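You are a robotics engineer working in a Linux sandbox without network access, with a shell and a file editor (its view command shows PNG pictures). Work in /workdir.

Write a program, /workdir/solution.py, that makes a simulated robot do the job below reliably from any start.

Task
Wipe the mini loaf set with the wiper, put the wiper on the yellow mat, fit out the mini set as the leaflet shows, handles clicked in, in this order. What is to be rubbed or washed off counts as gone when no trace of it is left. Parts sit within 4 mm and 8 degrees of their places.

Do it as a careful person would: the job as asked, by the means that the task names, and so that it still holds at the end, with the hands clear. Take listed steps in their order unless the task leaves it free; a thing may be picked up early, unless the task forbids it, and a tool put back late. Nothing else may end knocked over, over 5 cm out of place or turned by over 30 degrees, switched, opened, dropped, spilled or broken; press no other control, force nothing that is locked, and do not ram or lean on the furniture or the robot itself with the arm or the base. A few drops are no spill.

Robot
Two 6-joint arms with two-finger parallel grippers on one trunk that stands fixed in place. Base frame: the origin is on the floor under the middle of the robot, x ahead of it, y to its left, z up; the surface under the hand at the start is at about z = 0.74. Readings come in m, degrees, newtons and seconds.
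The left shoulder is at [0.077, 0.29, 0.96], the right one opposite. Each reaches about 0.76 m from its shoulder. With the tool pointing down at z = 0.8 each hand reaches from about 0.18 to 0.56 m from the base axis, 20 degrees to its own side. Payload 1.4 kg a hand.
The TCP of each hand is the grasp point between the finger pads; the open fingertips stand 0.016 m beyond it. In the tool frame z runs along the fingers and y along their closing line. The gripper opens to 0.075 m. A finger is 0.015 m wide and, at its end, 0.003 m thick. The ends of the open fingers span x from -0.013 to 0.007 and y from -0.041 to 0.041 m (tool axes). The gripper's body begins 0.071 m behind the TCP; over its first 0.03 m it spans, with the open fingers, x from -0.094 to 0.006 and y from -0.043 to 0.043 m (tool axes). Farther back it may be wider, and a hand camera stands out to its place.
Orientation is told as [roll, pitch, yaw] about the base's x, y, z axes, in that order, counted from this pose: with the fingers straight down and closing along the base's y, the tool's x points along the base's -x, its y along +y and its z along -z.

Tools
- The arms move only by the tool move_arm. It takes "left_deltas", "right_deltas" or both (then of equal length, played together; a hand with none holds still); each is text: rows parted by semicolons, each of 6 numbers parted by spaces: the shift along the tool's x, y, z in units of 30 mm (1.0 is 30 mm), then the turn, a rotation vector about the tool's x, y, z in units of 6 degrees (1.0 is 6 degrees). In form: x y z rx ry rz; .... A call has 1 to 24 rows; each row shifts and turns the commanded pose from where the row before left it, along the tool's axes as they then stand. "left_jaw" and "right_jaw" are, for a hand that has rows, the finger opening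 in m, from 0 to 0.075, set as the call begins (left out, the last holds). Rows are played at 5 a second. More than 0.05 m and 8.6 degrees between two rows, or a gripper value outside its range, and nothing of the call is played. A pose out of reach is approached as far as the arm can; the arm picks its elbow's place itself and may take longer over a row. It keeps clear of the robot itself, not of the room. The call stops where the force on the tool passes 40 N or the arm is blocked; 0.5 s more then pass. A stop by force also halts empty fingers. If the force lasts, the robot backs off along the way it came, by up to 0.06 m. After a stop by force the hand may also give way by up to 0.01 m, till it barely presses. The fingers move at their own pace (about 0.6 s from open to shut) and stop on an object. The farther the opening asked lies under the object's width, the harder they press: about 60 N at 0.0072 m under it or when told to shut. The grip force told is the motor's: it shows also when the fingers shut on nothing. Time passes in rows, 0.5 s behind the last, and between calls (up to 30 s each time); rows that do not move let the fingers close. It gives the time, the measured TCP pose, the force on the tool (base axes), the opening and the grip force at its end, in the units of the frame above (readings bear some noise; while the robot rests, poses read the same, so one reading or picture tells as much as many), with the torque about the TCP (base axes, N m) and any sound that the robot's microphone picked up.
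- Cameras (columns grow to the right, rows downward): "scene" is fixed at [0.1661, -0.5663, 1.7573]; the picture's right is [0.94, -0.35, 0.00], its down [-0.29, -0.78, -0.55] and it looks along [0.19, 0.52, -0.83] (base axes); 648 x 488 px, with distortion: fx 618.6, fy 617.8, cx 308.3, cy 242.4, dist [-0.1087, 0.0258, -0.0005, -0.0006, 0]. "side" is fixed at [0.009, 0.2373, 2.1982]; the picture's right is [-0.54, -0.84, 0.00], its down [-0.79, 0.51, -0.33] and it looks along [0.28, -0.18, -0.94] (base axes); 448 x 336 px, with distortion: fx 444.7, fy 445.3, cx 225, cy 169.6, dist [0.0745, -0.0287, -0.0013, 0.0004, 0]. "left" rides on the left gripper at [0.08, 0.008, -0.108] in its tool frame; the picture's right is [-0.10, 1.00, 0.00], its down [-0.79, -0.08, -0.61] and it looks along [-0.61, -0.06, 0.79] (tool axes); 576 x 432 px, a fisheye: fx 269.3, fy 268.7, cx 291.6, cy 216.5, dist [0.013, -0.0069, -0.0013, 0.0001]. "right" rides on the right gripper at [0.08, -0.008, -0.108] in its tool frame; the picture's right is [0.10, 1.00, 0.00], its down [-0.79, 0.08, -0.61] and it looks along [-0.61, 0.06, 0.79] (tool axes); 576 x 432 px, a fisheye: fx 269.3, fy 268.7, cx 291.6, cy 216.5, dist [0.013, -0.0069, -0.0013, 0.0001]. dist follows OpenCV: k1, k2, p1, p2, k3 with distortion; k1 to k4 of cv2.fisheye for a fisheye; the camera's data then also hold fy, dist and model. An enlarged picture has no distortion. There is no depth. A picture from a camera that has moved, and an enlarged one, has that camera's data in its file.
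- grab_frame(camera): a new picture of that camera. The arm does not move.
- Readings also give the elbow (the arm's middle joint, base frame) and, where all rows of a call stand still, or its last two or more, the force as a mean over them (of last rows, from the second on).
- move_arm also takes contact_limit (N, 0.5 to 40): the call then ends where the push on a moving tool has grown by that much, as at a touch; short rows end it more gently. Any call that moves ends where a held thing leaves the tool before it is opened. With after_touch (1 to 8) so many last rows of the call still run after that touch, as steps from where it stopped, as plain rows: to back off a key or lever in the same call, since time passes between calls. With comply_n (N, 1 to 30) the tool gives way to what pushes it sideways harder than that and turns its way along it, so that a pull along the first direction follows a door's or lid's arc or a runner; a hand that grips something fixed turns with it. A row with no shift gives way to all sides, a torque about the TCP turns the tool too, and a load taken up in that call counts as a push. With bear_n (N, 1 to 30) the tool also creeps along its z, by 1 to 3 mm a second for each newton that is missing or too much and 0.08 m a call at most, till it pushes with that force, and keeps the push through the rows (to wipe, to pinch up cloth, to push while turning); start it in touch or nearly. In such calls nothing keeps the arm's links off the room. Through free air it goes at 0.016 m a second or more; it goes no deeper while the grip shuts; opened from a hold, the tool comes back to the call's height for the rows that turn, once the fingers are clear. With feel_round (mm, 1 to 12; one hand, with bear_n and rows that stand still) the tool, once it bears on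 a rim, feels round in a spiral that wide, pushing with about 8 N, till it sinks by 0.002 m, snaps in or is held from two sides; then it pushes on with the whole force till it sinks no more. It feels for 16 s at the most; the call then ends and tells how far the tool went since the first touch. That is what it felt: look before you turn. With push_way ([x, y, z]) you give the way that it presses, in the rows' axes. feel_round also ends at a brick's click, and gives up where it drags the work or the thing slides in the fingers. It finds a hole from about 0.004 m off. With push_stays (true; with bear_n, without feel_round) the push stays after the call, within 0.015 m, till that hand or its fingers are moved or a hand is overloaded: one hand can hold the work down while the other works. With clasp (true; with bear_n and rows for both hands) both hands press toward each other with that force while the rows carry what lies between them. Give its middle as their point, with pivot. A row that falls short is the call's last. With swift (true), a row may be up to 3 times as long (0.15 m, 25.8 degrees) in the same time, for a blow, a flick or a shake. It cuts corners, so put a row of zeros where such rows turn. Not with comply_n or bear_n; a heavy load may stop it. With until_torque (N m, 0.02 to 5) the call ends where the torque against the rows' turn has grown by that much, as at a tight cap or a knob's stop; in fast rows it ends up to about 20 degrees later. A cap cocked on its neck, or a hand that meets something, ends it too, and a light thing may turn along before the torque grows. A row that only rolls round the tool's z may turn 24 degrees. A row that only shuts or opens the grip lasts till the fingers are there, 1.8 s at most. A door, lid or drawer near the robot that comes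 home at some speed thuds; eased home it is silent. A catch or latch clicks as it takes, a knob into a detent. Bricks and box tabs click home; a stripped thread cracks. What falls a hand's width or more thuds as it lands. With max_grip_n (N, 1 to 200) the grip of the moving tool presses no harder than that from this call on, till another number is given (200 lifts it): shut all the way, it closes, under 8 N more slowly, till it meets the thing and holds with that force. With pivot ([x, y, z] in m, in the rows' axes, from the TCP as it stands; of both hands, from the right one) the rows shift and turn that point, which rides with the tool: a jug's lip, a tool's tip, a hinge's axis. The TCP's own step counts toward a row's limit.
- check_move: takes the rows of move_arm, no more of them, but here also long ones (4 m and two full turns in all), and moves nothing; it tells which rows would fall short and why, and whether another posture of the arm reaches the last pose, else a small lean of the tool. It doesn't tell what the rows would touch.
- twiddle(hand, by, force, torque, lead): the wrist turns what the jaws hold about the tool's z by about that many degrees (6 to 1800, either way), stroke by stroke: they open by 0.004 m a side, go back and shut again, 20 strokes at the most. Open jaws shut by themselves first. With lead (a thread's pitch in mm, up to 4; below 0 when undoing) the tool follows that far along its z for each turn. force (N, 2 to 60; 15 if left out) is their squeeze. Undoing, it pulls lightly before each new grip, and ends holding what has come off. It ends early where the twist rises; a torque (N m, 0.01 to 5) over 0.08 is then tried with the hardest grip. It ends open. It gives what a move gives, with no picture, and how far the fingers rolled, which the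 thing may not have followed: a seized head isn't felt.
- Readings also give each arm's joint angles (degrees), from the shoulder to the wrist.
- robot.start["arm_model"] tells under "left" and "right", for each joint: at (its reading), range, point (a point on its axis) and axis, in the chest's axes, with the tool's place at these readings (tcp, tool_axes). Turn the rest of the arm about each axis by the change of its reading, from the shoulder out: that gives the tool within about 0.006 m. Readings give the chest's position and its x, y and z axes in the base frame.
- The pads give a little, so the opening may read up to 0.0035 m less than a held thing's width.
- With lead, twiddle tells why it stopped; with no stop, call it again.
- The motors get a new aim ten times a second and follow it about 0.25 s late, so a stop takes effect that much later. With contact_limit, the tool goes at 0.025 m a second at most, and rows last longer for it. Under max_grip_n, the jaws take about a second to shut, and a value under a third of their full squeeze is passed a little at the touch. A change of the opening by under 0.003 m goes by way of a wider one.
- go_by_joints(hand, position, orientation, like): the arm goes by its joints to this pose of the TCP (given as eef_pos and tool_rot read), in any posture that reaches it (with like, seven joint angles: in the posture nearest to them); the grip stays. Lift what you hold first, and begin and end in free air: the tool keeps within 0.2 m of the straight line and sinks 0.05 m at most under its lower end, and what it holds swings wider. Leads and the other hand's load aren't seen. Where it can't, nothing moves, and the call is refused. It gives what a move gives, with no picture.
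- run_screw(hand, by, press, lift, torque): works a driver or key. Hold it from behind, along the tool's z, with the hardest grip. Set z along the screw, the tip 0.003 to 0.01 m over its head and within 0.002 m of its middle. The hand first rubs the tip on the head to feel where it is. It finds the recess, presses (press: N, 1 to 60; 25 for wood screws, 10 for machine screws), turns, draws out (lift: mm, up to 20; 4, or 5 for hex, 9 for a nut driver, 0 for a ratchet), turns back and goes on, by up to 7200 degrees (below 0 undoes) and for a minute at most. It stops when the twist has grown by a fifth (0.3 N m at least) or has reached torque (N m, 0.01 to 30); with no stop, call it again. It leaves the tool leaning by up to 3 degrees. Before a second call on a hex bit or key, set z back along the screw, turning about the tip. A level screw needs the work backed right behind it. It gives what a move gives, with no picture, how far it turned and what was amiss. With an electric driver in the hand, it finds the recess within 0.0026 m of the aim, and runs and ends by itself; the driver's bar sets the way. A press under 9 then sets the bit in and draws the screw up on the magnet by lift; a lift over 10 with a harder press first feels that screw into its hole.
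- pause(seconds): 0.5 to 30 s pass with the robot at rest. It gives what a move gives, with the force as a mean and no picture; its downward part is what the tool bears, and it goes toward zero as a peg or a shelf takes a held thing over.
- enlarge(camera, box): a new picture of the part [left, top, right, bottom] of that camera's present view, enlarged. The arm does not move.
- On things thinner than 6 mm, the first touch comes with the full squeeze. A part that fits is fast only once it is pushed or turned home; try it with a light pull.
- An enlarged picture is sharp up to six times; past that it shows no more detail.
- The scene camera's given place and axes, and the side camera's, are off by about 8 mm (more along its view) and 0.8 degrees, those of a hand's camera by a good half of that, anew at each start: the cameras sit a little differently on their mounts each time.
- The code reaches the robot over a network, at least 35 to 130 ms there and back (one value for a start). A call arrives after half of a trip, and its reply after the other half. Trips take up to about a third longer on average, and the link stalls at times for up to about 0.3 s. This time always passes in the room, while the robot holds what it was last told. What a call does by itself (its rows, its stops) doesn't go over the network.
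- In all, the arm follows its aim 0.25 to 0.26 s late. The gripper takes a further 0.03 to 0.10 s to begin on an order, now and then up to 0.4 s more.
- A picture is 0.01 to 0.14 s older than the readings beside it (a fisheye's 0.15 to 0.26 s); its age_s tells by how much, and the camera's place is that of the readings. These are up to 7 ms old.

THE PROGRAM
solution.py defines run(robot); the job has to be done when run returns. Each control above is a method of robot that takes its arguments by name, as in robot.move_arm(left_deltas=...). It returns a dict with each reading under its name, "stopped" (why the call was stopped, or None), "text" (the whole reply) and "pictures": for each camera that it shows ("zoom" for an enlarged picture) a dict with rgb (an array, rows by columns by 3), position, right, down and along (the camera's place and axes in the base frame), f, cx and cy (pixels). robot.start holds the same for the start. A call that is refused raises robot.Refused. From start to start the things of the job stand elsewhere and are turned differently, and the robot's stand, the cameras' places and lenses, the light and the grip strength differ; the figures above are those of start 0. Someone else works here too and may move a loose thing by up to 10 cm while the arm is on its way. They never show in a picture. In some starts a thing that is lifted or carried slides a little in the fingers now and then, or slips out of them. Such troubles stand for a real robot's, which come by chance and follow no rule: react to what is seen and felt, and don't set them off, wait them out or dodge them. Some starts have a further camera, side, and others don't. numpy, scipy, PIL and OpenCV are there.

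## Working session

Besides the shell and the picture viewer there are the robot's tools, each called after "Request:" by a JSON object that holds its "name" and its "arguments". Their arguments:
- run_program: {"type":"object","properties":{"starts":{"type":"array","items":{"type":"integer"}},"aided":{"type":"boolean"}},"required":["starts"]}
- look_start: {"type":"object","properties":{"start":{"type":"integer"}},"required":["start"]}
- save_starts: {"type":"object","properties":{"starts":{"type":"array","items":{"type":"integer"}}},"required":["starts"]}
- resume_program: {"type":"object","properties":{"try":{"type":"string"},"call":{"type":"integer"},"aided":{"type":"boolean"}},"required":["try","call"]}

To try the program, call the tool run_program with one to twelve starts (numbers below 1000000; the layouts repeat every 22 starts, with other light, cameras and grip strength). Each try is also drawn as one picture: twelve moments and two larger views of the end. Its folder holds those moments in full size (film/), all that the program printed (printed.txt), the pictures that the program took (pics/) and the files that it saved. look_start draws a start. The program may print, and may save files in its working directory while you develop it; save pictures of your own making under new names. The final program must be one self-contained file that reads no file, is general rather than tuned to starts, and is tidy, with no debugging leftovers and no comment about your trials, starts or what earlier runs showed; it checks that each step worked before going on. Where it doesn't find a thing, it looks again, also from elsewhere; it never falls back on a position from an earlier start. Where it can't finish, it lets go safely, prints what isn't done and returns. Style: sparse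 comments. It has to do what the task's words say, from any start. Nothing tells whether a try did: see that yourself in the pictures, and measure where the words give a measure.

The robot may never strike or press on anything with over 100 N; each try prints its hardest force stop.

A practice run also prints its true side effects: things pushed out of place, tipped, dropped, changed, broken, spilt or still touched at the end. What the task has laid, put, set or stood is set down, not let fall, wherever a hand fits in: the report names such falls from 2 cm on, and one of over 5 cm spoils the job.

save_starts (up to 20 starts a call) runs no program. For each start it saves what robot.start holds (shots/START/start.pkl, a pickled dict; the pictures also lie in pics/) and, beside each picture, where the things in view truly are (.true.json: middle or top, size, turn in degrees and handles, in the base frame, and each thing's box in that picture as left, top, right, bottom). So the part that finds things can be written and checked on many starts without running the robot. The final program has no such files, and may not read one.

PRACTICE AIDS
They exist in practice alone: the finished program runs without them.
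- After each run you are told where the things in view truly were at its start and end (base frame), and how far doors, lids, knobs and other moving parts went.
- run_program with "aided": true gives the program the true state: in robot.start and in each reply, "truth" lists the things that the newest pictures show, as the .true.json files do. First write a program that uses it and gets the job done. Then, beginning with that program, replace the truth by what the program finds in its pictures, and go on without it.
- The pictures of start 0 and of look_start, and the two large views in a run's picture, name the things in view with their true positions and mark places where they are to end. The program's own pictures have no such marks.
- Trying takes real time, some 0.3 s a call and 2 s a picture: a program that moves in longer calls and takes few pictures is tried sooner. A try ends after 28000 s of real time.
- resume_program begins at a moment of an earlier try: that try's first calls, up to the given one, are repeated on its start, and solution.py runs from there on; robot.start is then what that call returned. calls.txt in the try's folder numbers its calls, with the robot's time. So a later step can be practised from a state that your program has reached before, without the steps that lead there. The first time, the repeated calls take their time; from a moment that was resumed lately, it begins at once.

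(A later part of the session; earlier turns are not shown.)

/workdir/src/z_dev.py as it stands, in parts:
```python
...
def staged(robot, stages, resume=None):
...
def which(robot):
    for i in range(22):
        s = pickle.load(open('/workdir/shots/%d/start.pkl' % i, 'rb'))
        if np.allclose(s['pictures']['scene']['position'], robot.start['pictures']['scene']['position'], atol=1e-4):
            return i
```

```bash
cd /workdir; cat src/h_hands.py src/i_wipe.py
```

```text
# ---------------------------------------------------------------- moving things

STILL = np.eye(4)[None]
LIFT = offset(z=np.array([0, 22, 50]))


class Place:
    """Poses for a thing in a holder's frame, the shifts on the way there, and slants that it may have in the hand."""

    def __init__(self, holder, poses, steps=LIFT, slants=STILL):
        self.holder, self.poses, self.steps, self.slants = holder, poses, steps, slants

    @property
    def origin(self):
        return np.eye(4) if self.holder is None else self.holder.pose


class Route:
    """An arm and a grip that take a thing, slanted as given, to a pose of a place."""

    def __init__(self, cost, thing, arm=None, grip=None, start=None, place=None, pose=None, end=None):
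        self.cost, self.thing, self.arm, self.grip = cost, thing, arm, grip
        self.start, self.place, self.pose, self.end = start, place, pose, end

    def at(self, x=0.0, y=0.0, z=0.0):
        """The tool's pose with the thing shifted by so many mm from its place."""
        return self.place.origin @ offset(x, y, z) @ self.pose @ self.end @ inv(self.thing.place)

    def miss(self):
        """The thing's shift from its place in mm."""
        return (inv(self.place.origin) @ self.thing.pose - self.pose)[:3, 3] / MM


def slants(*degrees):
    return offset(z=9) @ offset(R=turn('y', np.array(degrees))) @ offset(z=-9)


SLANTS = slants(0, -3, 3, -6, 6)


class Hands(Cell):

    def travel(self, arm, goal, jaw=None):
        """Goes by the joints, with the shoulder raised as far as what lies between asks for."""
        if not arm.held and jaw is None:
            jaw = arm.width
        for other in self.arms:
            if other is not arm and not other.parked and goal is not self.parking[arm.side]:
                self.park(other)
        room, (centres, radii) = self.room(), hand_balls(max(arm.width, jaw or 0))
        if arm.held:
            load = apply(arm.held.place, np.r_[arm.held.shape.P[::4], arm.held.shape.corners().reshape(-1, 3)])
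            centres, radii = np.r_[centres, load], np.r_[radii, np.zeros(len(load))]
        a, b, t = arm.meant, arm.angles(goal)[0], np.linspace(0, 1, 41)[:, None]
        ways = []
        for lift in np.radians([0, 3, 6, 10, 15, 22]):
            wait = min(0.12, lift)
            way = a + (b - a) * np.clip((t - wait) / (1 - 2 * wait), 0, 1)
            way[:, 1:2] -= lift * np.minimum(1, np.minimum(t, 1 - t) / 0.2)
            poses = arm.placed(way)
            clear = room.clearance(apply(poses, centres), radii)
            need = np.min([clear[i] + 0.25 * norm(poses[:, :3, 3] - poses[i, :3, 3], axis=1) / MM for i in (0, -1)], 0)
            ways.append((min(0, (clear - np.minimum(need, 22) + 2).min()), way, poses))
            if ways[-1][0] == 0:
                break
        _, way, poses = max(ways, key=lambda found: found[0])
        note('travel', arm.name, 'lifts', [round(float(w[0])) for w in ways], goal[:3, 3] * 1000)  # dev
        rows = np.cumsum([0] + [max(*np.divide(gap(A, B), (36, 7.2)), 1e-6) for A, B in zip(poses, poses[1:])])
        share = np.linspace(0, 1, int(rows[-1] * 1.1) + 3)[1:]
        share -= 0.08 / np.pi * np.sin(2 * np.pi * share)
        path = np.transpose([np.interp(share * rows[-1], rows, joint) for joint in way.T])
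        if arm.adrift and room.clearance(apply(arm.pose, centres), radii) > 20:
            arm.regain()
        for _ in range(3):
            if arm.play(path, jaw=jaw):
                break
            self.check(arm)
            path = path[norm(path - arm.q, axis=1).argmin():]
        self.check(arm)

    parking = {side: tool([0.16, 0.525 * side, 0.98], 66 * side, 5) for side in (-1, 1)}

    def park(self, *arms):
        for arm in arms:
            if not arm.parked:
                self.travel(arm, self.parking[arm.side])
                arm.parked = True

    def check(self, arm):
        """Raises Astray where the fingers have nothing between them any more."""
        thing = arm.held
        if thing and (arm.width < 0.4 * thing.kind.thickness or 'left the tool' in arm.heard):
            note('SLIPPED', thing.name, arm.width, thing.pose[:3, 3] * 1000)  # dev
            raise Astray(thing)

    def lookouts(self, near=None):
        """Pictures from one place after the other, each with the area worth searching."""
        if near is not None:
            for arm in self.arms:
                if not arm.parked:
                    yield self.picture(arm), around(near, 0.13)
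        self.park(*self.arms)
        for camera in self.fixed:
            yield self.picture(camera), BENCH
        spots = np.transpose(grid((0.38, 0.58), (-0.32, -0.1, 0.12, 0.34)))
        for x, y in sorted(spots, key=lambda spot: 0 if near is None else norm(spot - near[:2])):
            arm = self.left if y > 0 else self.right
            self.travel(arm, tool([0.16 + 0.6 * x, y, 0.9], -20 * arm.side * (abs(y) < 0.2), 50 * x - 19), 0.075)
            view = self.picture(arm)
            if self.set.place is not None:
                self.see(view, self.set)
            yield view, around((x, y), 0.2)

    def find(self, things, near=None):
        for view, area in self.lookouts(near):
            for kind in dict.fromkeys(thing.kind for thing in things):
                lost = [thing for thing in things if thing.kind is kind and thing.place is None]
                if lost and (kind is SET or self.set.place is not None):
                    self.search(view, lost, area)
            if self.mat is None and self.set.place is not None:
                self.search_mat(view)
            if self.mat and all(thing.place is not None for thing in things):
                return True
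        return False

    def toil(self, arm, thing, place, room):
        """The cost of each grip at each pose of a place, and the slant that goes with it."""
        kind = thing.kind
        poses = place.origin @ place.steps @ (place.poses[:, None] @ place.slants)[:, :, None]
        poses = poses @ kind.grips[:, None, None, None]
        if kind is HANDLE:
            poses = np.concatenate([poses, backed(poses[..., :1, :, :], np.array([[20], [45]]))], -3)
        cost = room.strain(arm, poses, kind.opening).max(-1)
        cost += (np.degrees(np.arccos(place.slants[:, 2, 2])) / 3) ** 2
        return cost.min(-1), cost.argmin(-1)

    def plan(self, thing, goal, stands=()):
        """The best route to the goal, or the first of two that lead there by way of a stand."""
        room, kind = self.room(thing), thing.kind
        slotted = kind is DIVIDER and thing.holder is not None
        here = Place(thing.holder, upright(thing.place)[None], LIFT, SLANTS if slotted else STILL)
        out, into = ([self.toil(arm, thing, place, room) for arm in self.arms] for place in (here, goal))
        take, bring = (np.array([cost.min(1) for cost, _ in ends]) + kind.cost / 2 for ends in (out, into))
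        best = Route(np.inf, thing)
        for place in (goal, *stands):
            if place is not goal and (best.cost < 6 or not np.isfinite(take).any()):
                break
            there = into if place is goal else [self.toil(arm, thing, place, room) for arm in self.arms]
            costs = np.array([cost for cost, _ in there]) + kind.cost[:, None] / 2
            total = take[..., None] + costs
            if place is not goal:
                total += 6 + (bring[..., None] + costs).min((0, 1)) + norm(place.poses[:, :2, 3] - thing.place[:2, 3], axis=1)
            if total.size and total.min() < best.cost:
                a, g, p = np.unravel_index(total.argmin(), total.shape)
                best = Route(total.min(), thing, self.arms[a], kind.grips[g], here.slants[out[a][1][g, 0]],
                             place, place.poses[p], place.slants[there[a][1][g, p]])
        return best

    def on_bench(self, thing, poses):
        """Whether a thing at these poses keeps to the ground that the job's things took up at the start."""
        P = apply(poses, thing.shape.corners().reshape(-1, 3))
        return (P[..., :2] @ self.bounds[:, :2].T + self.bounds[:, 2]).max((1, 2)) < 0.02

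    def table_stands(self, thing):
        poses = flat(*grid(np.arange(0.3, 0.62, 0.03), np.arange(-0.2, 0.5, 0.045), np.arange(-180, 180, 22.5)))
        poses = poses[self.on_bench(thing, poses)]
        return Place(None, poses[Room(self.known(thing), 0).clearance(apply(poses, thing.shape.P[::3])) > 14], LIFT[::2])

    def pick(self, route):
        """Takes a thing up; False where it stands so differently that the route has to be planned anew."""
        arm, thing, kind = route.arm, route.thing, route.thing.kind
        here = Place(thing.holder, None)
        planned = here.origin @ upright(thing.place)
        self.travel(arm, backed(planned @ route.start @ route.grip, 45), kind.opening)
        if thing.holder is None:
            self.doubt(thing, spread([4, 4, 0], [0, 0, 2]))
        if not self.look(arm, thing, *{thing.holder} - {None, self.set}):
            raise Astray(thing)
        if np.any(np.greater(gap(planned, here.origin @ upright(thing.place)), (14, 8))):
            return False
        pose = here.origin @ upright(thing.place) @ route.start
        arm.line(backed(pose @ route.grip, 20))
        arm.reach(pose @ route.grip, 1.8, 2)
        note('grip at', mmdeg(inv(pose @ route.grip) @ arm.pose), arm.force)  # dev
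        arm.jaws(0)
        note('shut', thing.name, arm.width, mmdeg(inv(pose @ route.grip) @ arm.pose))  # dev
        if not 0.4 * kind.thickness < arm.width < kind.thickness + 0.003:
            arm.jaws(kind.opening)
            arm.line(backed(pose @ route.grip, 50))
            self.doubt(thing, spread([6, 6, 1], [1, 1, 4]))
            return False
        # the pads square the thing up; it keeps only its shift and turn in their plane
        slip = untwist(inv(arm.pose) @ pose @ route.grip) * [1, 0, 1, 0, 1, 0]
        self.put(thing, twist(slip) @ inv(route.grip), spread(0.1, 0.1), arm)
        self.doubt_grip(thing, 1)
        arm.line(raised(pose @ route.grip, 22), step=8)
        arm.line(raised(pose @ route.grip, 50))
        self.check(arm)
        return True

    def doubt_grip(self, thing, mm):
        """Allows for sliding and turning between the pads, and for rolling where the thing is round."""
        self.doubt(thing, carried(spread([mm, 0.15, mm], [0.3, 1.3 * mm, 0.3]), inv(thing.place) @ offset(z=10)))
        if thing.kind is HANDLE:
            self.doubt(thing, carried(spread(0, [1.3 * mm, 0, 0]), offset(z=BAR_Z)))

    def look_held(self, arm, *others):
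        """Finds how the thing sits in the fingers now."""
        thing = arm.held
        for mm in (1, 6):
            self.doubt_grip(thing, mm)
            if self.look(arm, thing, *others):
                return True
            self.check(arm)
        return False

    def release(self, route, cov):
        """Lets the thing go at its place and draws the hand up."""
        arm, thing = route.arm, route.thing
        arm.line(arm.pose, step=8, free=False)
        arm.jaws(thing.kind.opening)
        self.put(thing, route.pose, cov, route.place.holder)
        arm.line(backed(arm.pose, 20), backed(arm.pose, 48), step=12)

    def drag(self, lid):
        """Draws a lid within reach, with two fingertips pressed on its top."""
        room, opening = self.room(lid), 0.05
        x, yaw, lean = grid((-20, 10, 35, 60), np.arange(-180, 180, 15), (20, 30, 38, 45))
        touches = tips(x, 0, 9.4 + 6 * np.sin(np.radians(lean)), yaw, lean)
        touches = touches[(np.abs(apply(touches, [[0, 0.03, 0.016], [0, -0.03, 0.016]])[..., 0]) < 0.075).all(1)]
        dx, dy, spin = grid(np.arange(-300, 1, 30), np.arange(-90, 91, 30), (-30, 0, 30))
        ways = offset(np.outer(dx, (0, 0.33, 0.67, 1)), np.outer(dy, (0, 0.33, 0.67, 1))) @ upright(lid.pose)
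        ways = ways @ offset(R=turn('z', np.outer(spin, (0, 0.33, 0.67, 1))))
        clear = Room(self.known(lid), 0).clearance(apply(ways, lid.shape.P[::3]))
        fine = (clear[:, 1:] > np.minimum(clear[:, :1], 12) - 1).all(1) & self.on_bench(lid, ways[:, -1])
        ways, effort, found = ways[fine], (np.hypot(dx, dy) / 60 + np.abs(spin) / 30)[fine], []
        for arm in self.arms:
            after = (self.toil(arm, lid, Place(None, ways[:, -1], LIFT[::2]), room)[0] + lid.kind.cost[:, None]).min(0)
            cost = room.strain(arm, ways @ touches[:, None, None], opening).max(-1) + 3 * after + effort
            cost += norm(touches[:, :2, 3], axis=1)[:, None] / 0.04
            t, w = np.unravel_index(cost.argmin(), cost.shape)
            found.append((cost[t, w], arm, touches[t], ways[w]))
        cost, arm, touch, way = min(found, key=lambda entry: entry[0])
        note('DRAG', arm.name, cost, apply(touch, [0, 0, 0.016]) * 1000, 180 - tilt_of(touch), way[0, :2, 3] * 1000, way[-1, :2, 3] * 1000, yaw_of(way[0]), yaw_of(way[-1]))  # dev
        if not np.isfinite(cost):
            raise Stuck('a lid is out of reach')
        self.travel(arm, raised(way[0] @ touch, 45), opening)
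        self.doubt(lid, spread([4, 4, 0], [0, 0, 2]))
        if not self.look(arm, lid):
            raise Astray(lid)
        if gap(way[0], lid.pose)[0] < 12:
            arm.line(raised(way[0] @ touch, 5), step=12)
            arm.line(raised(way[0] @ touch, -20), step=8, free=False)
            note('drag press', arm.force, (arm.pose - way[0] @ touch)[:3, 3] * 1000)  # dev
            start = arm.pose
            arm.line(*raised(way[1:] @ touch, -20), step=12, free=False)
            note('dragged', arm.force, (arm.pose - way[-1] @ touch)[:3, 3] * 1000)  # dev
            self.put(lid, upright(arm.pose @ inv(start) @ way[0]), spread([8, 8, 0.3], [0.1, 0.1, 5]))
            lid.place[2, 3] = TABLE
            arm.line(arm.pose, raised(arm.pose, 60), free=False)
            if not self.look(arm, lid):
                raise Astray(lid)

    def set_down(self, route):
        arm = route.arm
        self.travel(arm, route.at(z=25))
        self.look_held(arm)
        arm.line(route.at(z=6), step=10)
        arm.line(route.at(z=-3), step=5, free=False)
        self.check(arm)
        self.release(route, ON_TABLE)


# ---------------------------------------------------------------- wiping

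TINS = (PITCH, 0.0, -PITCH)
ACROSS = [1, 0, -1, 0, 1, 0, -1]
LANES = [(1, 0), (0, 0), (-1, 0), (-1, 1), (0, 1), *[(1, j) for j in ACROSS], (0, -1), *[(-1, -j) for j in ACROSS], (0, 0)]


class Wiper(Hands):

    def strokes(self, arm, tin):
        """Tool poses with the fingertips on the middle, the sides and the corners of a tin's floor, and their cost."""
        yaw, lean, roll, share = grid((-20, -10, 0, 10, 20), np.arange(0, 37, 4), np.arange(-18, 19, 3), (1, 0.88, 0.75))
        room, poses, total = self.room(), {}, 0.0
        for i, j in set(LANES):
            x, y = 60 * i * share, 18 * j * share
            T = self.set.pose @ tips(x, tin + y, TIN_Z + 7, yaw, lean, roll)
            cost = (room.strain(arm, T, 0.003, -3) + 40 * (1 - share) + (yaw / 15) ** 2
                    + ((lean - 18 - 15 * i) / 10) ** 2 + ((roll - 9 * j) / 8) ** 2)
            best = cost.argmin()
            poses[i, j], total = raised(T[best], -7), total + cost[best]
        return poses, total

    def reaching(self, points, opening, leans=(8, 18, 28, 36, 43, 49), arms=None):
        """For each arm, the best pose with the fingertips at one of the points, whose order is their merit."""
        i, yaw, lean = grid(np.arange(len(points)), np.arange(-90, 91, 15), leans)
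        T = tips(*np.transpose(points)[:, i] / MM, yaw, lean)
        room, found = self.room(self.mat), {}
        for arm in arms or self.arms:
            cost = sum(room.strain(arm, raised(T, z), opening) for z in (6, 60)) / 2
            cost += (yaw / 45) ** 2 + ((lean - 15) / 20) ** 2 + norm(points[i] - points[0], axis=1) / 0.008
            found[arm] = cost.min(), T[cost.argmin()]
        return found

    def find_cloth(self):
        for view, _ in self.lookouts():
            cells = self.cloth_cells(view)
            if cells is not None:
                return cells
        raise Stuck('the wiper is not to be seen')

    def pinch_spots(self, cells):
        """Points of the cloth, from its middle outward, on what it lies on."""
        middle = cells.mean(0)
        spots = middle + np.transpose(grid(*[np.array([0, -12, 12, -24, 24]) * MM] * 2, [0]))
        spots[:, 2] = TABLE + 4 * MM
        return spots

    def take_cloth(self, arm):
        """Pinches the cloth up by its middle; False where that is out of this arm's reach."""
        cells = self.find_cloth()
        for _ in range(4):
            cost, pose = self.reaching(self.pinch_spots(cells), CLOTH.opening, arms=[arm])[arm]
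            note('pinch', arm.name, cost, cells.mean(0) * 1000, len(cells), pose[:3, 3] * 1000, yaw_of(pose @ HALF_TURN), 180 - tilt_of(pose))  # dev
            if not np.isfinite(cost):
                return False
            self.travel(arm, raised(pose, 75), 0.075)
            view = self.picture(arm)
            self.see(view, self.set)
            near = self.cloth_cells(view)
            note('cloth near', None if near is None else (near.mean(0) * 1000, len(near)), view=view)  # dev
            if near is not None and norm(near.mean(0) - cells.mean(0)) < 0.025:
                arm.line(raised(pose, 10), jaw=CLOTH.opening)
                arm.line(raised(pose, -8), step=6, free=False)
                arm.send([arm.command] * 4, 0)
                arm.line(raised(pose, 30), raised(pose, 110))
                note('pinched', arm.width)  # dev
                if arm.width > 0.4 * CLOTH.thickness:
                    self.put(self.cloth, np.eye(4), ON_TABLE, arm)
                    return True
            cells = self.find_cloth()
        raise Stuck('the wiper cannot be taken up')

    def lay_cloth(self, arm, shift=(0, 0, 0)):
        """Lays the cloth on the mat, as near to a point shifted from its middle as the arm gets."""
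        spots = self.mat.pose[:3, 3] + shift + np.transpose(grid(*[np.array([0, -12, 12, -24, 24, -36, 36]) * MM] * 2, [0.016]))
        pose = self.reaching(spots, CLOTH.opening, arms=[arm])[arm][1]
        note('lay', arm.name, pose[:3, 3] * 1000, yaw_of(pose @ HALF_TURN), 180 - tilt_of(pose))  # dev
        self.travel(arm, raised(pose, 90))
        arm.line(pose)
        self.check(arm)
        arm.send([arm.command] * 3, CLOTH.opening)
        self.lose(self.cloth)
        arm.line(raised(pose, 80), jaw=0.075)

    def scrub(self, arm, tin):
        poses = self.strokes(arm, tin)[0]
        self.travel(arm, raised(poses[0, 0], 115))
        arm.line(raised(poses[0, 0], 4))
        for way in (1, -1):
            goals = [raised(offset(*self.set.pose[:3, :2] @ [12 * i, 14 * j * way]) @ poses[i, j * way], -9) for i, j in LANES]
            arm.line(*goals, step=14, free=False)
            note('wiped', arm.force, arm.width)  # dev
            self.check(arm)
        arm.line(raised(poses[0, 0], 30), raised(poses[0, 0], 125))
        self.doubt(self.set, spread([1.2, 1.2, 0], [0, 0, 0.3]))
        self.check(arm)

    def tin_floor(self, tin):
        return apply(self.set.pose, np.transpose(grid(np.linspace(-TIN_X, TIN_X, 7), (tin - TIN_Y, tin, tin + TIN_Y), [TIN_Z])) * MM)

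    def overlook(self, tin):
        """Brings a hand's camera to where it sees all of a tin's floor."""
        x, y, z, yaw, lean = grid((-85, -50, 0), (-40, -20, 0, 20, 40), (170, 200, 230), np.arange(-90, 91, 15), (-5, 3, 10))
        R = tips(0, 0, 0, yaw, lean)[:, :3, :3]
        floor, found = self.tin_floor(tin), []
        for arm in self.arms:
            T = self.set.pose @ offset(x, tin + y, z, R) @ frame(-arm.eye[:3, 3])
            P = apply(inv(T @ arm.eye), floor)
            lost = ~arm.lens.in_sight(P, 12) | hidden(P.reshape(-1, 3), apply(inv(arm.eye), gripper_faces(0.075))).reshape(len(T), -1)
            cost = self.room().strain(arm, T, 0.075, 10) + 3 * lost.sum(1) + (y / 30) ** 2 + (x / 70) ** 2 + arm.parked
            found.append((cost.min(), arm, T[cost.argmin()]))
        cost, arm, pose = min(found, key=lambda entry: entry[0])
        note('overlook', tin, arm.name, cost, yaw_of(pose @ HALF_TURN))  # dev
        self.travel(arm, pose, 0.075)
        view = self.picture(arm)
        self.see_fingers(view)
        self.see(view, self.set)
        return arm

    def stained(self, tin):
        view = self.picture(self.overlook(tin), self.tin_floor(tin))
        points = apply(self.set.pose, level_grid(np.array([-76, 76, tin - 33, tin + 33]) * MM, TIN_Z * MM, 0.25 * MM))
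        rgb = view.colours(apply(inv(view.eye.camera), points))[0]
        cv2.imwrite('tin%03d_%d.png' % (DEV['calls'], tin), rgb[::-1, :, ::-1])  # dev
        return False

    def wipe(self):
        dirty = TINS
        for _ in range(3):
            costs = {tin: {arm: self.strokes(arm, tin)[1] for arm in self.arms} for tin in dirty}
            note('stroke costs', [[round(float(c), 1) for c in costs[tin].values()] for tin in dirty])  # dev
            share = {arm: [tin for tin in dirty if min(self.arms, key=costs[tin].get) is arm] for arm in self.arms}
            for arm in (self.right, self.left):
                if share[arm]:
                    if not self.take_cloth(arm):
                        raise Stuck('cloth out of reach')
                    for tin in share[arm]:
                        self.scrub(arm, tin)
                    far = arm is self.right and share[self.left] and self.mat.pose[1, 3] < -0.24
                    self.lay_cloth(arm, (-0.025, 0.04, 0) if far else (0, 0, 0))
            dirty = [tin for tin in dirty if self.stained(tin)]
            if not dirty:
                return
```

```bash
cd /workdir; cat src/j_job.py src/z_dev.py
```

```text
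# ---------------------------------------------------------------- fitting out

FLOOR_Z, LID_Z, HANDLE_DEPTH = TIN_Z + 6, 50.0, 22.0
IN_SET = spread([1, 1, 0.5], [0.5, 0.5, 1])
IN_SLOT = spread([0.7, 0.7, 0.3], [0.3, 4, 1])


def both_ways(T):
    return np.array([T, T @ HALF_TURN])


def rises(*mm):
    return offset(z=np.array(mm))


class Job(Wiper):

    def survey(self):
        self.park(*self.arms)
        things = [self.set, *self.floors, self.rack, *self.lids]
        if not self.find(things):
            missing = {thing.name for thing in things if thing.place is None} or {'mat'}
            raise Stuck('not found: ' + ', '.join(missing))
        for thing, place in zip(self.dividers + self.handles, np.r_[SLOTS, HOLES]):
            self.put(thing, place, IN_SLOT if thing.kind is DIVIDER else spread([0.6, 0.6, 0.3], [3, 0.3, 1]), self.rack)
        for arm in self.arms:
            middle = self.set.pose[1, 3] / 2
            for x, y, z, yaw, lean, jaw in ((0.4, 0.12, 0.92, -15, 10, 0.075), (0.48, 0.04, 0.88, -80, 25, 0.03)):
                self.travel(arm, tool([x, middle + y * arm.side, z], yaw * arm.side, lean), jaw)
                view = self.picture(arm)
                self.see_fingers(view)
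                for thing in (self.set, *self.floors):
                    self.see(view, thing)
        corners = np.concatenate([apply(thing.pose, thing.shape.corners()).reshape(-1, 3) for thing in (self.mat, *things[1:])])
        self.bounds = ConvexHull(corners[:, :2]).equations

    def inspect(self, things):
        """Looks from above whether the things sit at their places; those that don't count as not done."""
        arm = self.overlook(0)
        for thing in things:
            self.doubt(thing, spread(0.7, 0.7))
            seen = self.see(self.picture(arm, thing.points()), thing)
            note('inspect', thing.name, bool(seen), mmdeg(inv(thing.goal) @ thing.place))  # dev

    def lower(self, route, *heights, x=0.0, y=0.0):
        for z in heights:
            route.arm.line(route.at(x, y, z), step=9)
            note('lower', route.thing.name, z, route.miss(), route.arm.force)  # dev
            self.check(route.arm)
        return 0

    def seat_floor(self, route):
        self.travel(route.arm, route.at(z=62))
        self.look_held(route.arm)
        self.lower(route, 25, 8)
        left = self.press(route, -4)
        self.release(route, IN_SET)
        return left < 4

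    def seat_divider(self, route):
        arm = route.arm
        self.travel(arm, route.at(z=53))
        self.look_held(arm)
        for x in (0, 1.8, -1.8, 3.6, -3.6):
            self.lower(route, 32, 25, 20, x=x)
            if self.press(route, -4, x) < 13:
                break
        self.release(route, IN_SLOT)
        return True

    def slide_lid(self, route):
        arm = route.arm
        self.travel(arm, route.at(x=-172, z=18))
        self.look_held(arm)
        arm.reach(route.at(x=-172, z=4), 1.5)
        self.look_held(arm)
        for x, z in ((-172, 4), (-154, 3.5), (-154, -3), (-130, -3), (-90, -1), (-40, 0), (6, 0)):
            arm.line(route.at(x=x, z=z), step=10, free=x < -154 or z > 0)
            note('lid', x, z, route.miss(), arm.force, arm.heard.count('click'))  # dev
            if z == -3:  # dev
                self.doubt(route.thing, spread(0.5, 0.5)); self.look(arm, route.thing)  # dev
                note('lid seen', mmdeg(inv(route.pose) @ inv(self.set.pose) @ route.thing.pose))  # dev
                snap(self, 'lid', cube(apply(route.thing.pose, [0.07, 0, 0.005]), 0.05))  # dev
        self.check(arm)
        self.release(route, IN_SET)
        self.doubt(self.set, spread([1.2, 1.2, 0], [0, 0, 0.3]))
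        return True

    def click_handle(self, route):
        arm, handle = route.arm, route.thing
        self.travel(arm, route.at(z=HANDLE_DEPTH + 25))
        self.look_held(arm)
        for x, y in ((0, 0), (0, 0), (2, 0), (-2, 0), (0, 2), (0, -2), (3.5, 0), (-3.5, 0)):
            arm.reach(route.at(x, y, HANDLE_DEPTH + 8), 1.5, 2)
            self.check(arm)
            self.doubt_grip(handle, 0.7)
            view = self.picture(arm, np.r_[handle.points(), handle.points() - [0, 0, 0.014]])
            self.see(view, handle)
            self.see(view, self.set)
            if self.lower(route, *np.add(HANDLE_DEPTH, (4, 1)), x=x, y=y) < 99 and self.press(route, 6, x, y) > HANDLE_DEPTH - 6:
                continue
            for z in (-8, -20, -30, -40, -50, -62, -75):
                sunk = self.press(route, z)
                if 'snap' in arm.heard:
                    self.press(route, z - 10)  # dev
                    self.release(route, IN_SET)
                    return 'pop' not in arm.heard
                if sunk < -14:
                    break
            arm.line(arm.pose, raised(arm.pose, 15), free=False)
        raise Stuck('a handle does not click in')

    def press(self, route, z, x=0.0, y=0.0):
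        route.arm.line(route.at(x, y, z), step=5, free=False)
        note('press', route.thing.name, z, route.miss(), route.arm.force)  # dev
        self.check(route.arm)
        return route.miss()[2]

    def fit(self, things, goal, insert, stands=()):
        """Brings one of the things to the goal, by way of a stand where no grip does it in one."""
        things = [thing for thing in things if not thing.done]
        for _ in range(8):
            try:
                routes = [self.plan(thing, goal) for thing in things]
                if min(route.cost for route in routes) > 6:
                    routes = [self.plan(thing, goal, stands or [self.table_stands(thing)]) for thing in things]
                route = min(routes, key=lambda route: route.cost)
                note_route(route, routes, goal)  # dev
                if route.cost > 14 and things[0].kind is LID:
                    self.drag(min(things, key=lambda lid: lid.pose[0, 3]))
                    continue
                if not np.isfinite(route.cost):
                    raise Stuck('no way to bring a ' + things[0].name)
                if not self.pick(route):
                    continue
                things = [route.thing]
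                if route.place.holder is None:
                    self.set_down(route)
                elif insert(route) and route.place is goal:
                    route.thing.done, route.thing.goal = True, route.pose
                    return
            except Astray as astray:
                near = astray.thing.pose[:3, 3]
                if isinstance(astray.thing.holder, Arm):  # dev
                    arm = astray.thing.holder; self.lose(astray.thing); arm.line(backed(arm.pose, 70), jaw=0.03); snap(self, 'slipped', None, arm); self.park(arm); snap(self, 'slipped', cube(near, 0.09))  # dev
                    raise Stuck('slipped')  # dev
                self.lose(astray.thing)
                if not self.find([astray.thing], near):
                    raise Stuck('a %s is lost' % astray.thing.name)
        raise Stuck('a %s does not go to its place' % things[0].name)

    def fit_floors(self):
        for tin in TINS:
            self.fit(self.floors, Place(self.set, both_ways(offset(0, tin, TIN_Z)), rises(0, 25, 62)), self.seat_floor)
        self.inspect(self.floors)

    def fit_dividers(self):
        floors = sorted((floor.place for floor in self.floors), key=lambda T: -T[1, 3])
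        slots = [Place(self.set, both_ways(flat(T[0, 3], tin * MM, yaw_of(T), FLOOR_Z * MM)), rises(0, 22, 53), SLANTS)
                 for tin, T in zip(TINS, floors)]
        for i, slot in enumerate(slots):
            self.fit(self.dividers, slot, self.seat_divider, slots[i + 1:])
        self.inspect(self.dividers)

    def fit_lids(self):
        for tin in TINS:
            way = offset(np.array([0, 0, -85, -172]), 0, np.array([48, 0, 0, 18]))
            self.fit(self.lids, Place(self.set, offset(0, tin, LID_Z)[None], way), self.slide_lid)
        self.inspect(self.lids)

    def fit_handles(self):
        ends = [Place(self.set, both_ways(offset(0, y, SOCKET_Z - HANDLE_DEPTH)), rises(0, 22, 48)) for y in (SOCKET_Y, -SOCKET_Y)]
        for end in ends:
            self.fit(self.handles, end, self.click_handle)


# ---------------------------------------------------------------- development only
import pickle, time, os, sys
np.set_printoptions(precision=2, suppress=True, linewidth=170)
DEV = dict(calls=0, n=0, clock=0.0)
LOG = open('log.txt', 'a') if not os.environ.get('OFFLINE') else sys.stdout


def mmdeg(T):
    v = untwist(T)
    return np.r_[v[:3] * 1000, np.degrees(v[3:])]


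def note(*a, view=None, items=()):
    if view is not None:
        DEV['n'] += 1
        im = (255 * (view.rgb[:, :, ::-1] / 255.) ** 0.7).astype(np.uint8)
        k = 2 if view.fisheye else 1
        im = cv2.resize(im, None, fx=k, fy=k, interpolation=cv2.INTER_CUBIC)
        for shape, T, cover in items:
            uv, n, J, seen = view.samples(shape, T, cover)
            for p in ((uv[seen] + 0.5) * k - 0.5):
                cv2.circle(im, (int(p[0] * 8), int(p[1] * 8)), 8, (0, 0, 255), -1, cv2.LINE_AA, 3)
        cv2.imwrite('v%03d_%d.jpg' % (DEV['calls'], DEV['n']), im)
        a = a + ('[v%03d_%d]' % (DEV['calls'], DEV['n']),)
    print('%d %.0fs' % (DEV['calls'], DEV['clock']), *a, file=LOG, flush=True)


class Counted:
    def __init__(self, robot):
        self.inner, self.start, self.Refused = robot, robot.start, robot.Refused
        self.truth = robot.start.get('truth')

    def __getattr__(self, name):
        if name.startswith('__'):

        def call(**kw):
            DEV['calls'] += 1
            r = getattr(self.inner, name)(**kw)
            DEV['clock'] = r.get('clock', DEV['clock'])
            self.truth = r.get('truth') or self.truth
            extra = [l for l in r['text'].split('\n') if l and not l.startswith(('clock', 'left_', 'right_', 'chest', 'left joints', 'right joints'))]
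            if extra and name not in ('grab_frame', 'enlarge'):
                note('TEXT', extra)
            return r
        return call


def freeze(obj):
    """Plain data for the program's objects, so that a later version of the classes can take them up."""
    import io
    class P(pickle.Pickler):
        def persistent_id(self, o):
            if isinstance(o, Counted):
                return 'robot'
            if isinstance(o, Kind) and o.name != 'mat':
                return 'class ' + [k for k, v in globals().items() if v is o][0]
            if isinstance(o, type) and globals().get(o.__name__) is o and o.__module__ == Shape.__module__:
                return 'class ' + o.__name__
    f = io.BytesIO()
    P(f, 2).dump(obj)
    return f.getvalue()


def checkpoint(obj, tag=''):
    for a in obj.arms + obj.fixed:
        a.lens.grad = a.lens.maps = None
    open('ck%d.pkl' % DEV['calls'], 'wb').write(freeze((obj, dict(DEV))))
    note('CHECKPOINT', tag)


def restore(robot, path):
    class U(pickle.Unpickler):
        def persistent_load(self, pid):
            return robot if pid == 'robot' else globals()[pid[6:]]
    obj, dev = U(open('/workdir/runs/' + path, 'rb')).load()
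    DEV.update(dev)
    for thing in obj.things:
        thing.shape = thing.kind.shape
    return obj


def snap(cell, tag, points=None, eye=None):
    v = cell.picture(eye or cell.fixed[0], points)
    note('snap', tag, view=v)
    return v


def cube(p, r):
    return np.array(p) + r * np.array([[a, b, c] for a in (-1, 1) for b in (-1, 1) for c in (-1, 1)])


MOVES = []


def log_move(arm, path, way, free):
    c = joint_angles(inv(arm.shoulder) @ arm.command)[0]
    MOVES.append((DEV['calls'], arm.side, len(path), free, arm.meant, path[-1], way, arm.bias, c, arm.q, np.r_[arm.force, arm.torque]))


def note_fit(cell, view, thing, shape, prior, fit, cover, good):
    if fit.count:
        sd = np.sqrt(np.diag(fit.cov))
        note('see' if good else 'NOSEE', view.eye.name, 'w' if view.fisheye else 'z', thing.name, 's %.2f t %.2f n %d off %.1f' % (fit.score, fit.tab, fit.count, fit.off),
             mmdeg(inv(prior) @ fit.T).round(1), view=view, items=[(shape, fit.T, cover)])


def note_route(route, routes, goal):
    if route.arm is None:
        return note('ROUTE none')
    G = route.grip
    note('ROUTE', route.thing.name, route.arm.name, [round(float(r.cost), 1) for r in routes], 'direct' if route.place is goal else 'stand', 'from', route.thing.pose[:3, 3] * 1000, round(yaw_of(route.thing.pose)),
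         'tip', apply(G, [0, 0, 0.016]) * 1000, 'dir', G[:3, 2], 'slant', round(tilt_of(route.start)), round(tilt_of(route.end)), 'to', route.pose[:3, 3] * 1000, round(yaw_of(route.pose)))


def note_truth(cell):
    names = {'loaf set': 'mini loaf set', 'false floor': 'pierced false floor', 'lid': 'mini sliding lid', 'divider': 'tin divider', 'handle': 'carrying handle', 'mat': 'yellow mat'}
    for thing in cell.known():
        ts = [t for t in (cell.robot.truth or []) if t['name'] == names.get(thing.name)]
        if ts:
            t = min(ts, key=lambda t: norm(np.array(t.get('centre', t.get('top')))[:2] - thing.pose[:2, 3]))
            note('truth', thing.name, (thing.pose[:2, 3] - np.array(t.get('centre', t.get('top')))[:2]) * 1000, round(wrap(yaw_of(thing.pose) - t['yaw'] - 90, 360 if thing.name == 'lid' else 180), 1))


def staged(robot, stages, resume=None):
    import traceback
    robot = Counted(robot)
    job = restore(robot, resume) if resume else Job(robot)
    for stage in stages:
        try:
            t = time.time()
            (getattr(job, stage) if isinstance(stage, str) else lambda: stage(job))()
            checkpoint(job, stage)
        except Exception as e:
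            traceback.print_exc(file=LOG)
            note('FAILED', stage, repr(e))
            checkpoint(job, 'failed')
            break
    pickle.dump(MOVES, open('moves.pkl', 'wb'))
    print('END', stage)


def which(robot):
    for i in range(22):
        s = pickle.load(open('/workdir/shots/%d/start.pkl' % i, 'rb'))
        if np.allclose(s['pictures']['scene']['position'], robot.start['pictures']['scene']['position'], atol=1e-4):
            return i
```

```bash
cd /workdir; cat > w/r1.py <<'EOF'


def run(robot):
    i = which(robot)
    staged(robot, ['survey', note_truth] + {3: ['fit_floors', 'fit_dividers'], 2: ['fit_floors', 'fit_lids'], 4: ['fit_lids'], 7: ['fit_handles'], 6: ['fit_handles']}.get(i, ['wipe']))
EOF
./mk w/r1.py
```

```text
1852 solution.py
```

Request:
{"name": "run_program", "arguments": {"starts": [3,2,4,6,7,11], "aided": true}}

```text
start 3: the program ran to its end; ended at 132 s after 70 calls; force stops 0; side effects: none; picture: runs/018_start3/film.png
truly, at the start (base frame, m): wiper middle [0.384, -0.216, 0.751]; mini loaf set middle [0.54, 0.06, 0.772], turned -90.0 degrees; yellow mat top [0.385, -0.218, 0.744], turned -90.0 degrees; pierced false floor middle [0.352, 0.152, 0.752], turned -85.0 degrees; tin divider middle [0.522, -0.174, 0.764], turned -90.0 degrees; mini sliding lid middle [0.328, 0.311, 0.755], turned -15.0 degrees; pierced false floor middle [0.354, 0.051, 0.752], turned -88.0 degrees; tin divider middle [0.56, -0.174, 0.764], turned -90.0 degrees; mini sliding lid middle [0.458, 0.345, 0.755], turned -174.0 degrees; pierced false floor middle [0.354, -0.04, 0.752], turned -83.0 degrees; tin divider middle [0.598, -0.174, 0.764], turned -90.0 degrees; mini sliding lid middle [0.571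, 0.331, 0.755], turned 177.0 degrees; carrying handle middle [0.56, -0.244, 0.778], turned -90.0 degrees; carrying handle middle [0.56, -0.286, 0.778], turned -90.0 degrees; red spacer middle [0.325, -0.565, 0.752], turned 180.0 degrees; five-hole plate middle [0.385, -0.435, 0.748], turned -65.0 degrees
truly, at the end (base frame, m): wiper middle [0.384, -0.216, 0.751]; mini loaf set middle [0.54, 0.06, 0.772], turned -90.0 degrees; yellow mat top [0.385, -0.218, 0.744], turned -90.0 degrees; pierced false floor middle [0.538, 0.059, 0.76], turned -90.0 degrees; tin divider middle [0.522, -0.174, 0.764], turned -90.0 degrees; mini sliding lid middle [0.328, 0.311, 0.755], turned -15.0 degrees; pierced false floor middle [0.354, 0.051, 0.752], turned -88.0 degrees; tin divider middle [0.56, -0.174, 0.764], turned -90.0 degrees; mini sliding lid middle [0.458, 0.345, 0.755], turned -174.0 degrees; pierced false floor middle [0.54, 0.157, 0.76], turned -90.0 degrees; tin divider middle [0.598, -0.174, 0.764], turned -90.0 degrees; mini sliding lid middle [0.571, 0.331, 0.755], turned 177.0 degrees; carrying handle middle [0.56, -0.244, 0.778], turned -90.0 degrees; carrying handle middle [0.56, -0.286, 0.778], turned -90.0 degrees; red spacer middle [0.325, -0.565, 0.752], turned 180.0 degrees; short silver post middle [0.37, -0.625, 0.771], turned 180.0 degrees
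END fit_floors

start 2: the program ran to its end; ended at 342 s after 203 calls; force stops 0; side effects: none; picture: runs/018_start2/film.png
truly, at the start (base frame, m): wiper middle [0.384, -0.216, 0.751]; mini loaf set middle [0.54, 0.06, 0.772], turned -90.0 degrees; yellow mat top [0.385, -0.218, 0.744], turned -90.0 degrees; pierced false floor middle [0.344, 0.151, 0.752], turned -89.0 degrees; tin divider middle [0.522, -0.174, 0.764], turned -90.0 degrees; mini sliding lid middle [0.338, 0.292, 0.755], turned -177.0 degrees; pierced false floor middle [0.36, 0.054, 0.752], turned -100.0 degrees; tin divider middle [0.56, -0.174, 0.764], turned -90.0 degrees; mini sliding lid middle [0.457, 0.331, 0.755], turned -175.0 degrees; pierced false floor middle [0.35, -0.044, 0.752], turned 86.0 degrees; tin divider middle [0.598, -0.174, 0.764], turned -90.0 degrees; mini sliding lid middle [0.709, 0.343, 0.755], turned 80.0 degrees; carrying handle middle [0.56, -0.244, 0.778], turned -90.0 degrees; carrying handle middle [0.56, -0.286, 0.778], turned -90.0 degrees; red spacer middle [0.325, -0.565, 0.752], turned 180.0 degrees; five-hole plate middle [0.385, -0.435, 0.748], turned -65.0 degrees
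truly, at the end (base frame, m): wiper middle [0.384, -0.216, 0.751]; mini loaf set middle [0.542, 0.059, 0.772], turned -90.0 degrees; yellow mat top [0.385, -0.218, 0.744], turned -90.0 degrees; pierced false floor middle [0.542, -0.038, 0.76], turned -90.0 degrees; tin divider middle [0.522, -0.174, 0.764], turned -90.0 degrees; mini sliding lid middle [0.34, 0.294, 0.755], turned -177.0 degrees; pierced false floor middle [0.543, 0.058, 0.76], turned -90.0 degrees; tin divider middle [0.56, -0.174, 0.764], turned -90.0 degrees; mini sliding lid middle [0.38, 0.163, 0.759], turned -89.0 degrees; pierced false floor middle [0.54, 0.156, 0.76], turned 90.0 degrees; tin divider middle [0.598, -0.174, 0.764], turned -90.0 degrees; mini sliding lid middle [0.709, 0.343, 0.755], turned 80.0 degrees; carrying handle middle [0.56, -0.244, 0.778], turned -90.0 degrees; carrying handle middle [0.56, -0.286, 0.778], turned -90.0 degrees; red spacer middle [0.325, -0.565, 0.752], turned 180.0 degrees; short silver post middle [0.37, -0.625, 0.771], turned 180.0 degrees
END fit_lids

start 4: the program ran to its end; ended at 190 s after 118 calls; force stops 0; side effects: none; picture: runs/018_start4/film.png
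truly, at the start (base frame, m): wiper middle [0.384, -0.266, 0.751]; mini loaf set middle [0.54, 0.01, 0.772], turned -90.0 degrees; yellow mat top [0.385, -0.268, 0.744], turned -90.0 degrees; pierced false floor middle [0.343, 0.106, 0.752], turned -95.0 degrees; tin divider middle [0.522, -0.224, 0.764], turned -90.0 degrees; mini sliding lid middle [0.342, 0.256, 0.755], turned 174.0 degrees; pierced false floor middle [0.336, 0.023, 0.752], turned -91.0 degrees; tin divider middle [0.56, -0.224, 0.764], turned -90.0 degrees; mini sliding lid middle [0.465, 0.285, 0.755], turned 174.0 degrees; pierced false floor middle [0.352, -0.066, 0.752], turned -87.0 degrees; tin divider middle [0.598, -0.224, 0.764], turned -90.0 degrees; mini sliding lid middle [0.581, 0.284, 0.755], turned -176.0 degrees; carrying handle middle [0.56, -0.294, 0.778], turned -90.0 degrees; carrying handle middle [0.56, -0.336, 0.778], turned -90.0 degrees; five-hole plate middle [0.385, -0.485, 0.748], turned -65.0 degrees; red spacer middle [0.325, -0.615, 0.752], turned 180.0 degrees
truly, at the end (base frame, m): wiper middle [0.384, -0.266, 0.751]; mini loaf set middle [0.54, 0.01, 0.772], turned -90.0 degrees; yellow mat top [0.385, -0.268, 0.744], turned -90.0 degrees; pierced false floor middle [0.343, 0.106, 0.752], turned -95.0 degrees; tin divider middle [0.522, -0.224, 0.764], turned -90.0 degrees; mini sliding lid middle [0.38, 0.215, 0.755], turned 175.0 degrees; pierced false floor middle [0.336, 0.023, 0.752], turned -91.0 degrees; tin divider middle [0.56, -0.224, 0.764], turned -90.0 degrees; mini sliding lid middle [0.469, 0.284, 0.755], turned 176.0 degrees; pierced false floor middle [0.352, -0.066, 0.752], turned -87.0 degrees; tin divider middle [0.598, -0.224,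 0.764], turned -90.0 degrees; mini sliding lid middle [0.581, 0.284, 0.755], turned -176.0 degrees; carrying handle middle [0.56, -0.294, 0.778], turned -90.0 degrees; carrying handle middle [0.56, -0.336, 0.778], turned -90.0 degrees; red spacer middle [0.325, -0.615, 0.752], turned 180.0 degrees; five-hole plate middle [0.385, -0.485, 0.748], turned -65.0 degrees
END fit_lids

start 6: the program ran to its end; ended at 147 s after 82 calls; force stops 0; side effects: none; picture: runs/018_start6/film.png
truly, at the start (base frame, m): wiper middle [0.384, -0.166, 0.751]; mini loaf set middle [0.54, 0.11, 0.772], turned -90.0 degrees; yellow mat top [0.385, -0.168, 0.744], turned -90.0 degrees; pierced false floor middle [0.355, 0.211, 0.752], turned -94.0 degrees; tin divider middle [0.522, -0.124, 0.764], turned -90.0 degrees; mini sliding lid middle [0.335, 0.35, 0.755], turned 169.0 degrees; pierced false floor middle [0.362, 0.118, 0.752], turned -88.0 degrees; tin divider middle [0.56, -0.124, 0.764], turned -90.0 degrees; mini sliding lid middle [0.465, 0.389, 0.755], turned 174.0 degrees; pierced false floor middle [0.346, 0.016, 0.752], turned -92.0 degrees; tin divider middle [0.598, -0.124, 0.764], turned -90.0 degrees; mini sliding lid middle [0.574, 0.386, 0.755], turned -180.0 degrees; carrying handle middle [0.56, -0.194, 0.778], turned -90.0 degrees; carrying handle middle [0.56, -0.236, 0.778], turned -90.0 degrees; red spacer middle [0.325, -0.515, 0.752], turned 180.0 degrees; five-hole plate middle [0.385, -0.385, 0.748], turned -65.0 degrees
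truly, at the end (base frame, m): wiper middle [0.384, -0.166, 0.751]; mini loaf set middle [0.541, 0.111, 0.772], turned -90.0 degrees; yellow mat top [0.385, -0.168, 0.744], turned -90.0 degrees; pierced false floor middle [0.355, 0.211, 0.752], turned -94.0 degrees; tin divider middle [0.522, -0.124, 0.764], turned -90.0 degrees; mini sliding lid middle [0.335, 0.35, 0.755], turned 169.0 degrees; pierced false floor middle [0.362, 0.118, 0.752], turned -88.0 degrees; tin divider middle [0.56, -0.124, 0.764], turned -90.0 degrees; mini sliding lid middle [0.465, 0.389, 0.755], turned 174.0 degrees; pierced false floor middle [0.346, 0.016, 0.752], turned -92.0 degrees; tin divider middle [0.598, -0.124, 0.764], turned -90.0 degrees; mini sliding lid middle [0.574, 0.386, 0.755], turned -180.0 degrees; carrying handle middle [0.541, 0.263, 0.798], turned -90.0 degrees; carrying handle middle [0.542, -0.041, 0.798], turned -90.0 degrees; leaflet middle [0.744, 0.1, 0.873], turned -89.0 degrees; five-hole plate middle [0.385, -0.385, 0.748], turned -65.0 degrees
END fit_handles

start 7: the program ran to its end; ended at 132 s after 77 calls; force stops 0; side effects: none; picture: runs/018_start7/film.png
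truly, at the start (base frame, m): wiper middle [0.384, -0.216, 0.751]; mini loaf set middle [0.54, 0.06, 0.772], turned -90.0 degrees; yellow mat top [0.385, -0.218, 0.744], turned -90.0 degrees; pierced false floor middle [0.338, 0.139, 0.752], turned 95.0 degrees; tin divider middle [0.522, -0.174, 0.764], turned -90.0 degrees; mini sliding lid middle [0.325, 0.337, 0.755], turned 174.0 degrees; pierced false floor middle [0.35, 0.053, 0.752], turned -95.0 degrees; tin divider middle [0.56, -0.174, 0.764], turned -90.0 degrees; mini sliding lid middle [0.451, 0.324, 0.755], turned -172.0 degrees; pierced false floor middle [0.349, -0.036, 0.752], turned -90.0 degrees; tin divider middle [0.598, -0.174, 0.764], turned -90.0 degrees; mini sliding lid middle [0.588, 0.353, 0.755], turned -179.0 degrees; carrying handle middle [0.56, -0.244, 0.778], turned -90.0 degrees; carrying handle middle [0.56, -0.286, 0.778], turned -90.0 degrees; red spacer middle [0.325, -0.565, 0.752], turned 180.0 degrees; five-hole plate middle [0.385, -0.435, 0.748], turned -65.0 degrees
truly, at the end (base frame, m): wiper middle [0.384, -0.216, 0.751]; mini loaf set middle [0.541, 0.061, 0.772], turned -90.0 degrees; yellow mat top [0.385, -0.218, 0.744], turned -90.0 degrees; pierced false floor middle [0.338, 0.139, 0.752], turned 95.0 degrees; tin divider middle [0.522, -0.174, 0.764], turned -90.0 degrees; mini sliding lid middle [0.325, 0.337, 0.755], turned 174.0 degrees; pierced false floor middle [0.35, 0.053, 0.752], turned -95.0 degrees; tin divider middle [0.56, -0.174, 0.764], turned -90.0 degrees; mini sliding lid middle [0.451, 0.324, 0.755], turned -172.0 degrees; pierced false floor middle [0.349, -0.036, 0.752], turned -90.0 degrees; tin divider middle [0.598, -0.174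, 0.764], turned -90.0 degrees; mini sliding lid middle [0.588, 0.353, 0.755], turned -179.0 degrees; carrying handle middle [0.541, -0.091, 0.798], turned -90.0 degrees; carrying handle middle [0.541, 0.213, 0.798], turned -90.0 degrees; leaflet middle [0.752, 0.057, 0.873], turned -90.0 degrees; five-hole plate middle [0.385, -0.435, 0.748], turned -65.0 degrees
END fit_handles

start 11: the program ran to its end; ended at 273 s after 87 calls; force stops 0; side effects: none; picture: runs/018_start11/film.png
truly, at the start (base frame, m): wiper middle [0.384, -0.116, 0.751]; mini loaf set middle [0.54, 0.16, 0.772], turned -90.0 degrees; yellow mat top [0.385, -0.118, 0.744], turned -90.0 degrees; pierced false floor middle [0.367, 0.255, 0.752], turned -92.0 degrees; tin divider middle [0.522, -0.074, 0.764], turned -90.0 degrees; mini sliding lid middle [0.316, 0.433, 0.755], turned 178.0 degrees; pierced false floor middle [0.329, 0.161, 0.752], turned 98.0 degrees; tin divider middle [0.56, -0.074, 0.764], turned -90.0 degrees; mini sliding lid middle [0.462, 0.421, 0.755], turned 178.0 degrees; pierced false floor middle [0.357, 0.044, 0.752], turned -90.0 degrees; tin divider middle [0.598, -0.074, 0.764], turned -90.0 degrees; mini sliding lid middle [0.578, 0.446, 0.755], turned 178.0 degrees; carrying handle middle [0.56, -0.144, 0.778], turned -90.0 degrees; carrying handle middle [0.56, -0.186, 0.778], turned -90.0 degrees; red spacer middle [0.325, -0.465, 0.752], turned -180.0 degrees; short silver post middle [0.37, -0.525, 0.771], turned -180.0 degrees
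truly, at the end (base frame, m): wiper middle [0.377, -0.116, 0.756]; mini loaf set middle [0.538, 0.158, 0.772], turned -90.0 degrees; yellow mat top [0.385, -0.118, 0.744], turned -90.0 degrees; pierced false floor middle [0.367, 0.255, 0.752], turned -92.0 degrees; tin divider middle [0.522, -0.074, 0.764], turned -90.0 degrees; mini sliding lid middle [0.316, 0.433, 0.755], turned 178.0 degrees; pierced false floor middle [0.329, 0.161, 0.752], turned 98.0 degrees; tin divider middle [0.56, -0.074, 0.764], turned -90.0 degrees; mini sliding lid middle [0.462, 0.421, 0.755], turned 178.0 degrees; pierced false floor middle [0.357, 0.044, 0.752], turned -90.0 degrees; tin divider middle [0.598, -0.074, 0.764], turned -90.0 degrees; mini sliding lid middle [0.578, 0.446, 0.755], turned 178.0 degrees; carrying handle middle [0.56, -0.144, 0.778], turned -90.0 degrees; carrying handle middle [0.56, -0.186, 0.778], turned -90.0 degrees; leaflet middle [0.75, 0.154, 0.873], turned -90.0 degrees; red spacer middle [0.325, -0.465, 0.752], turned -180.0 degrees
END wipe
```

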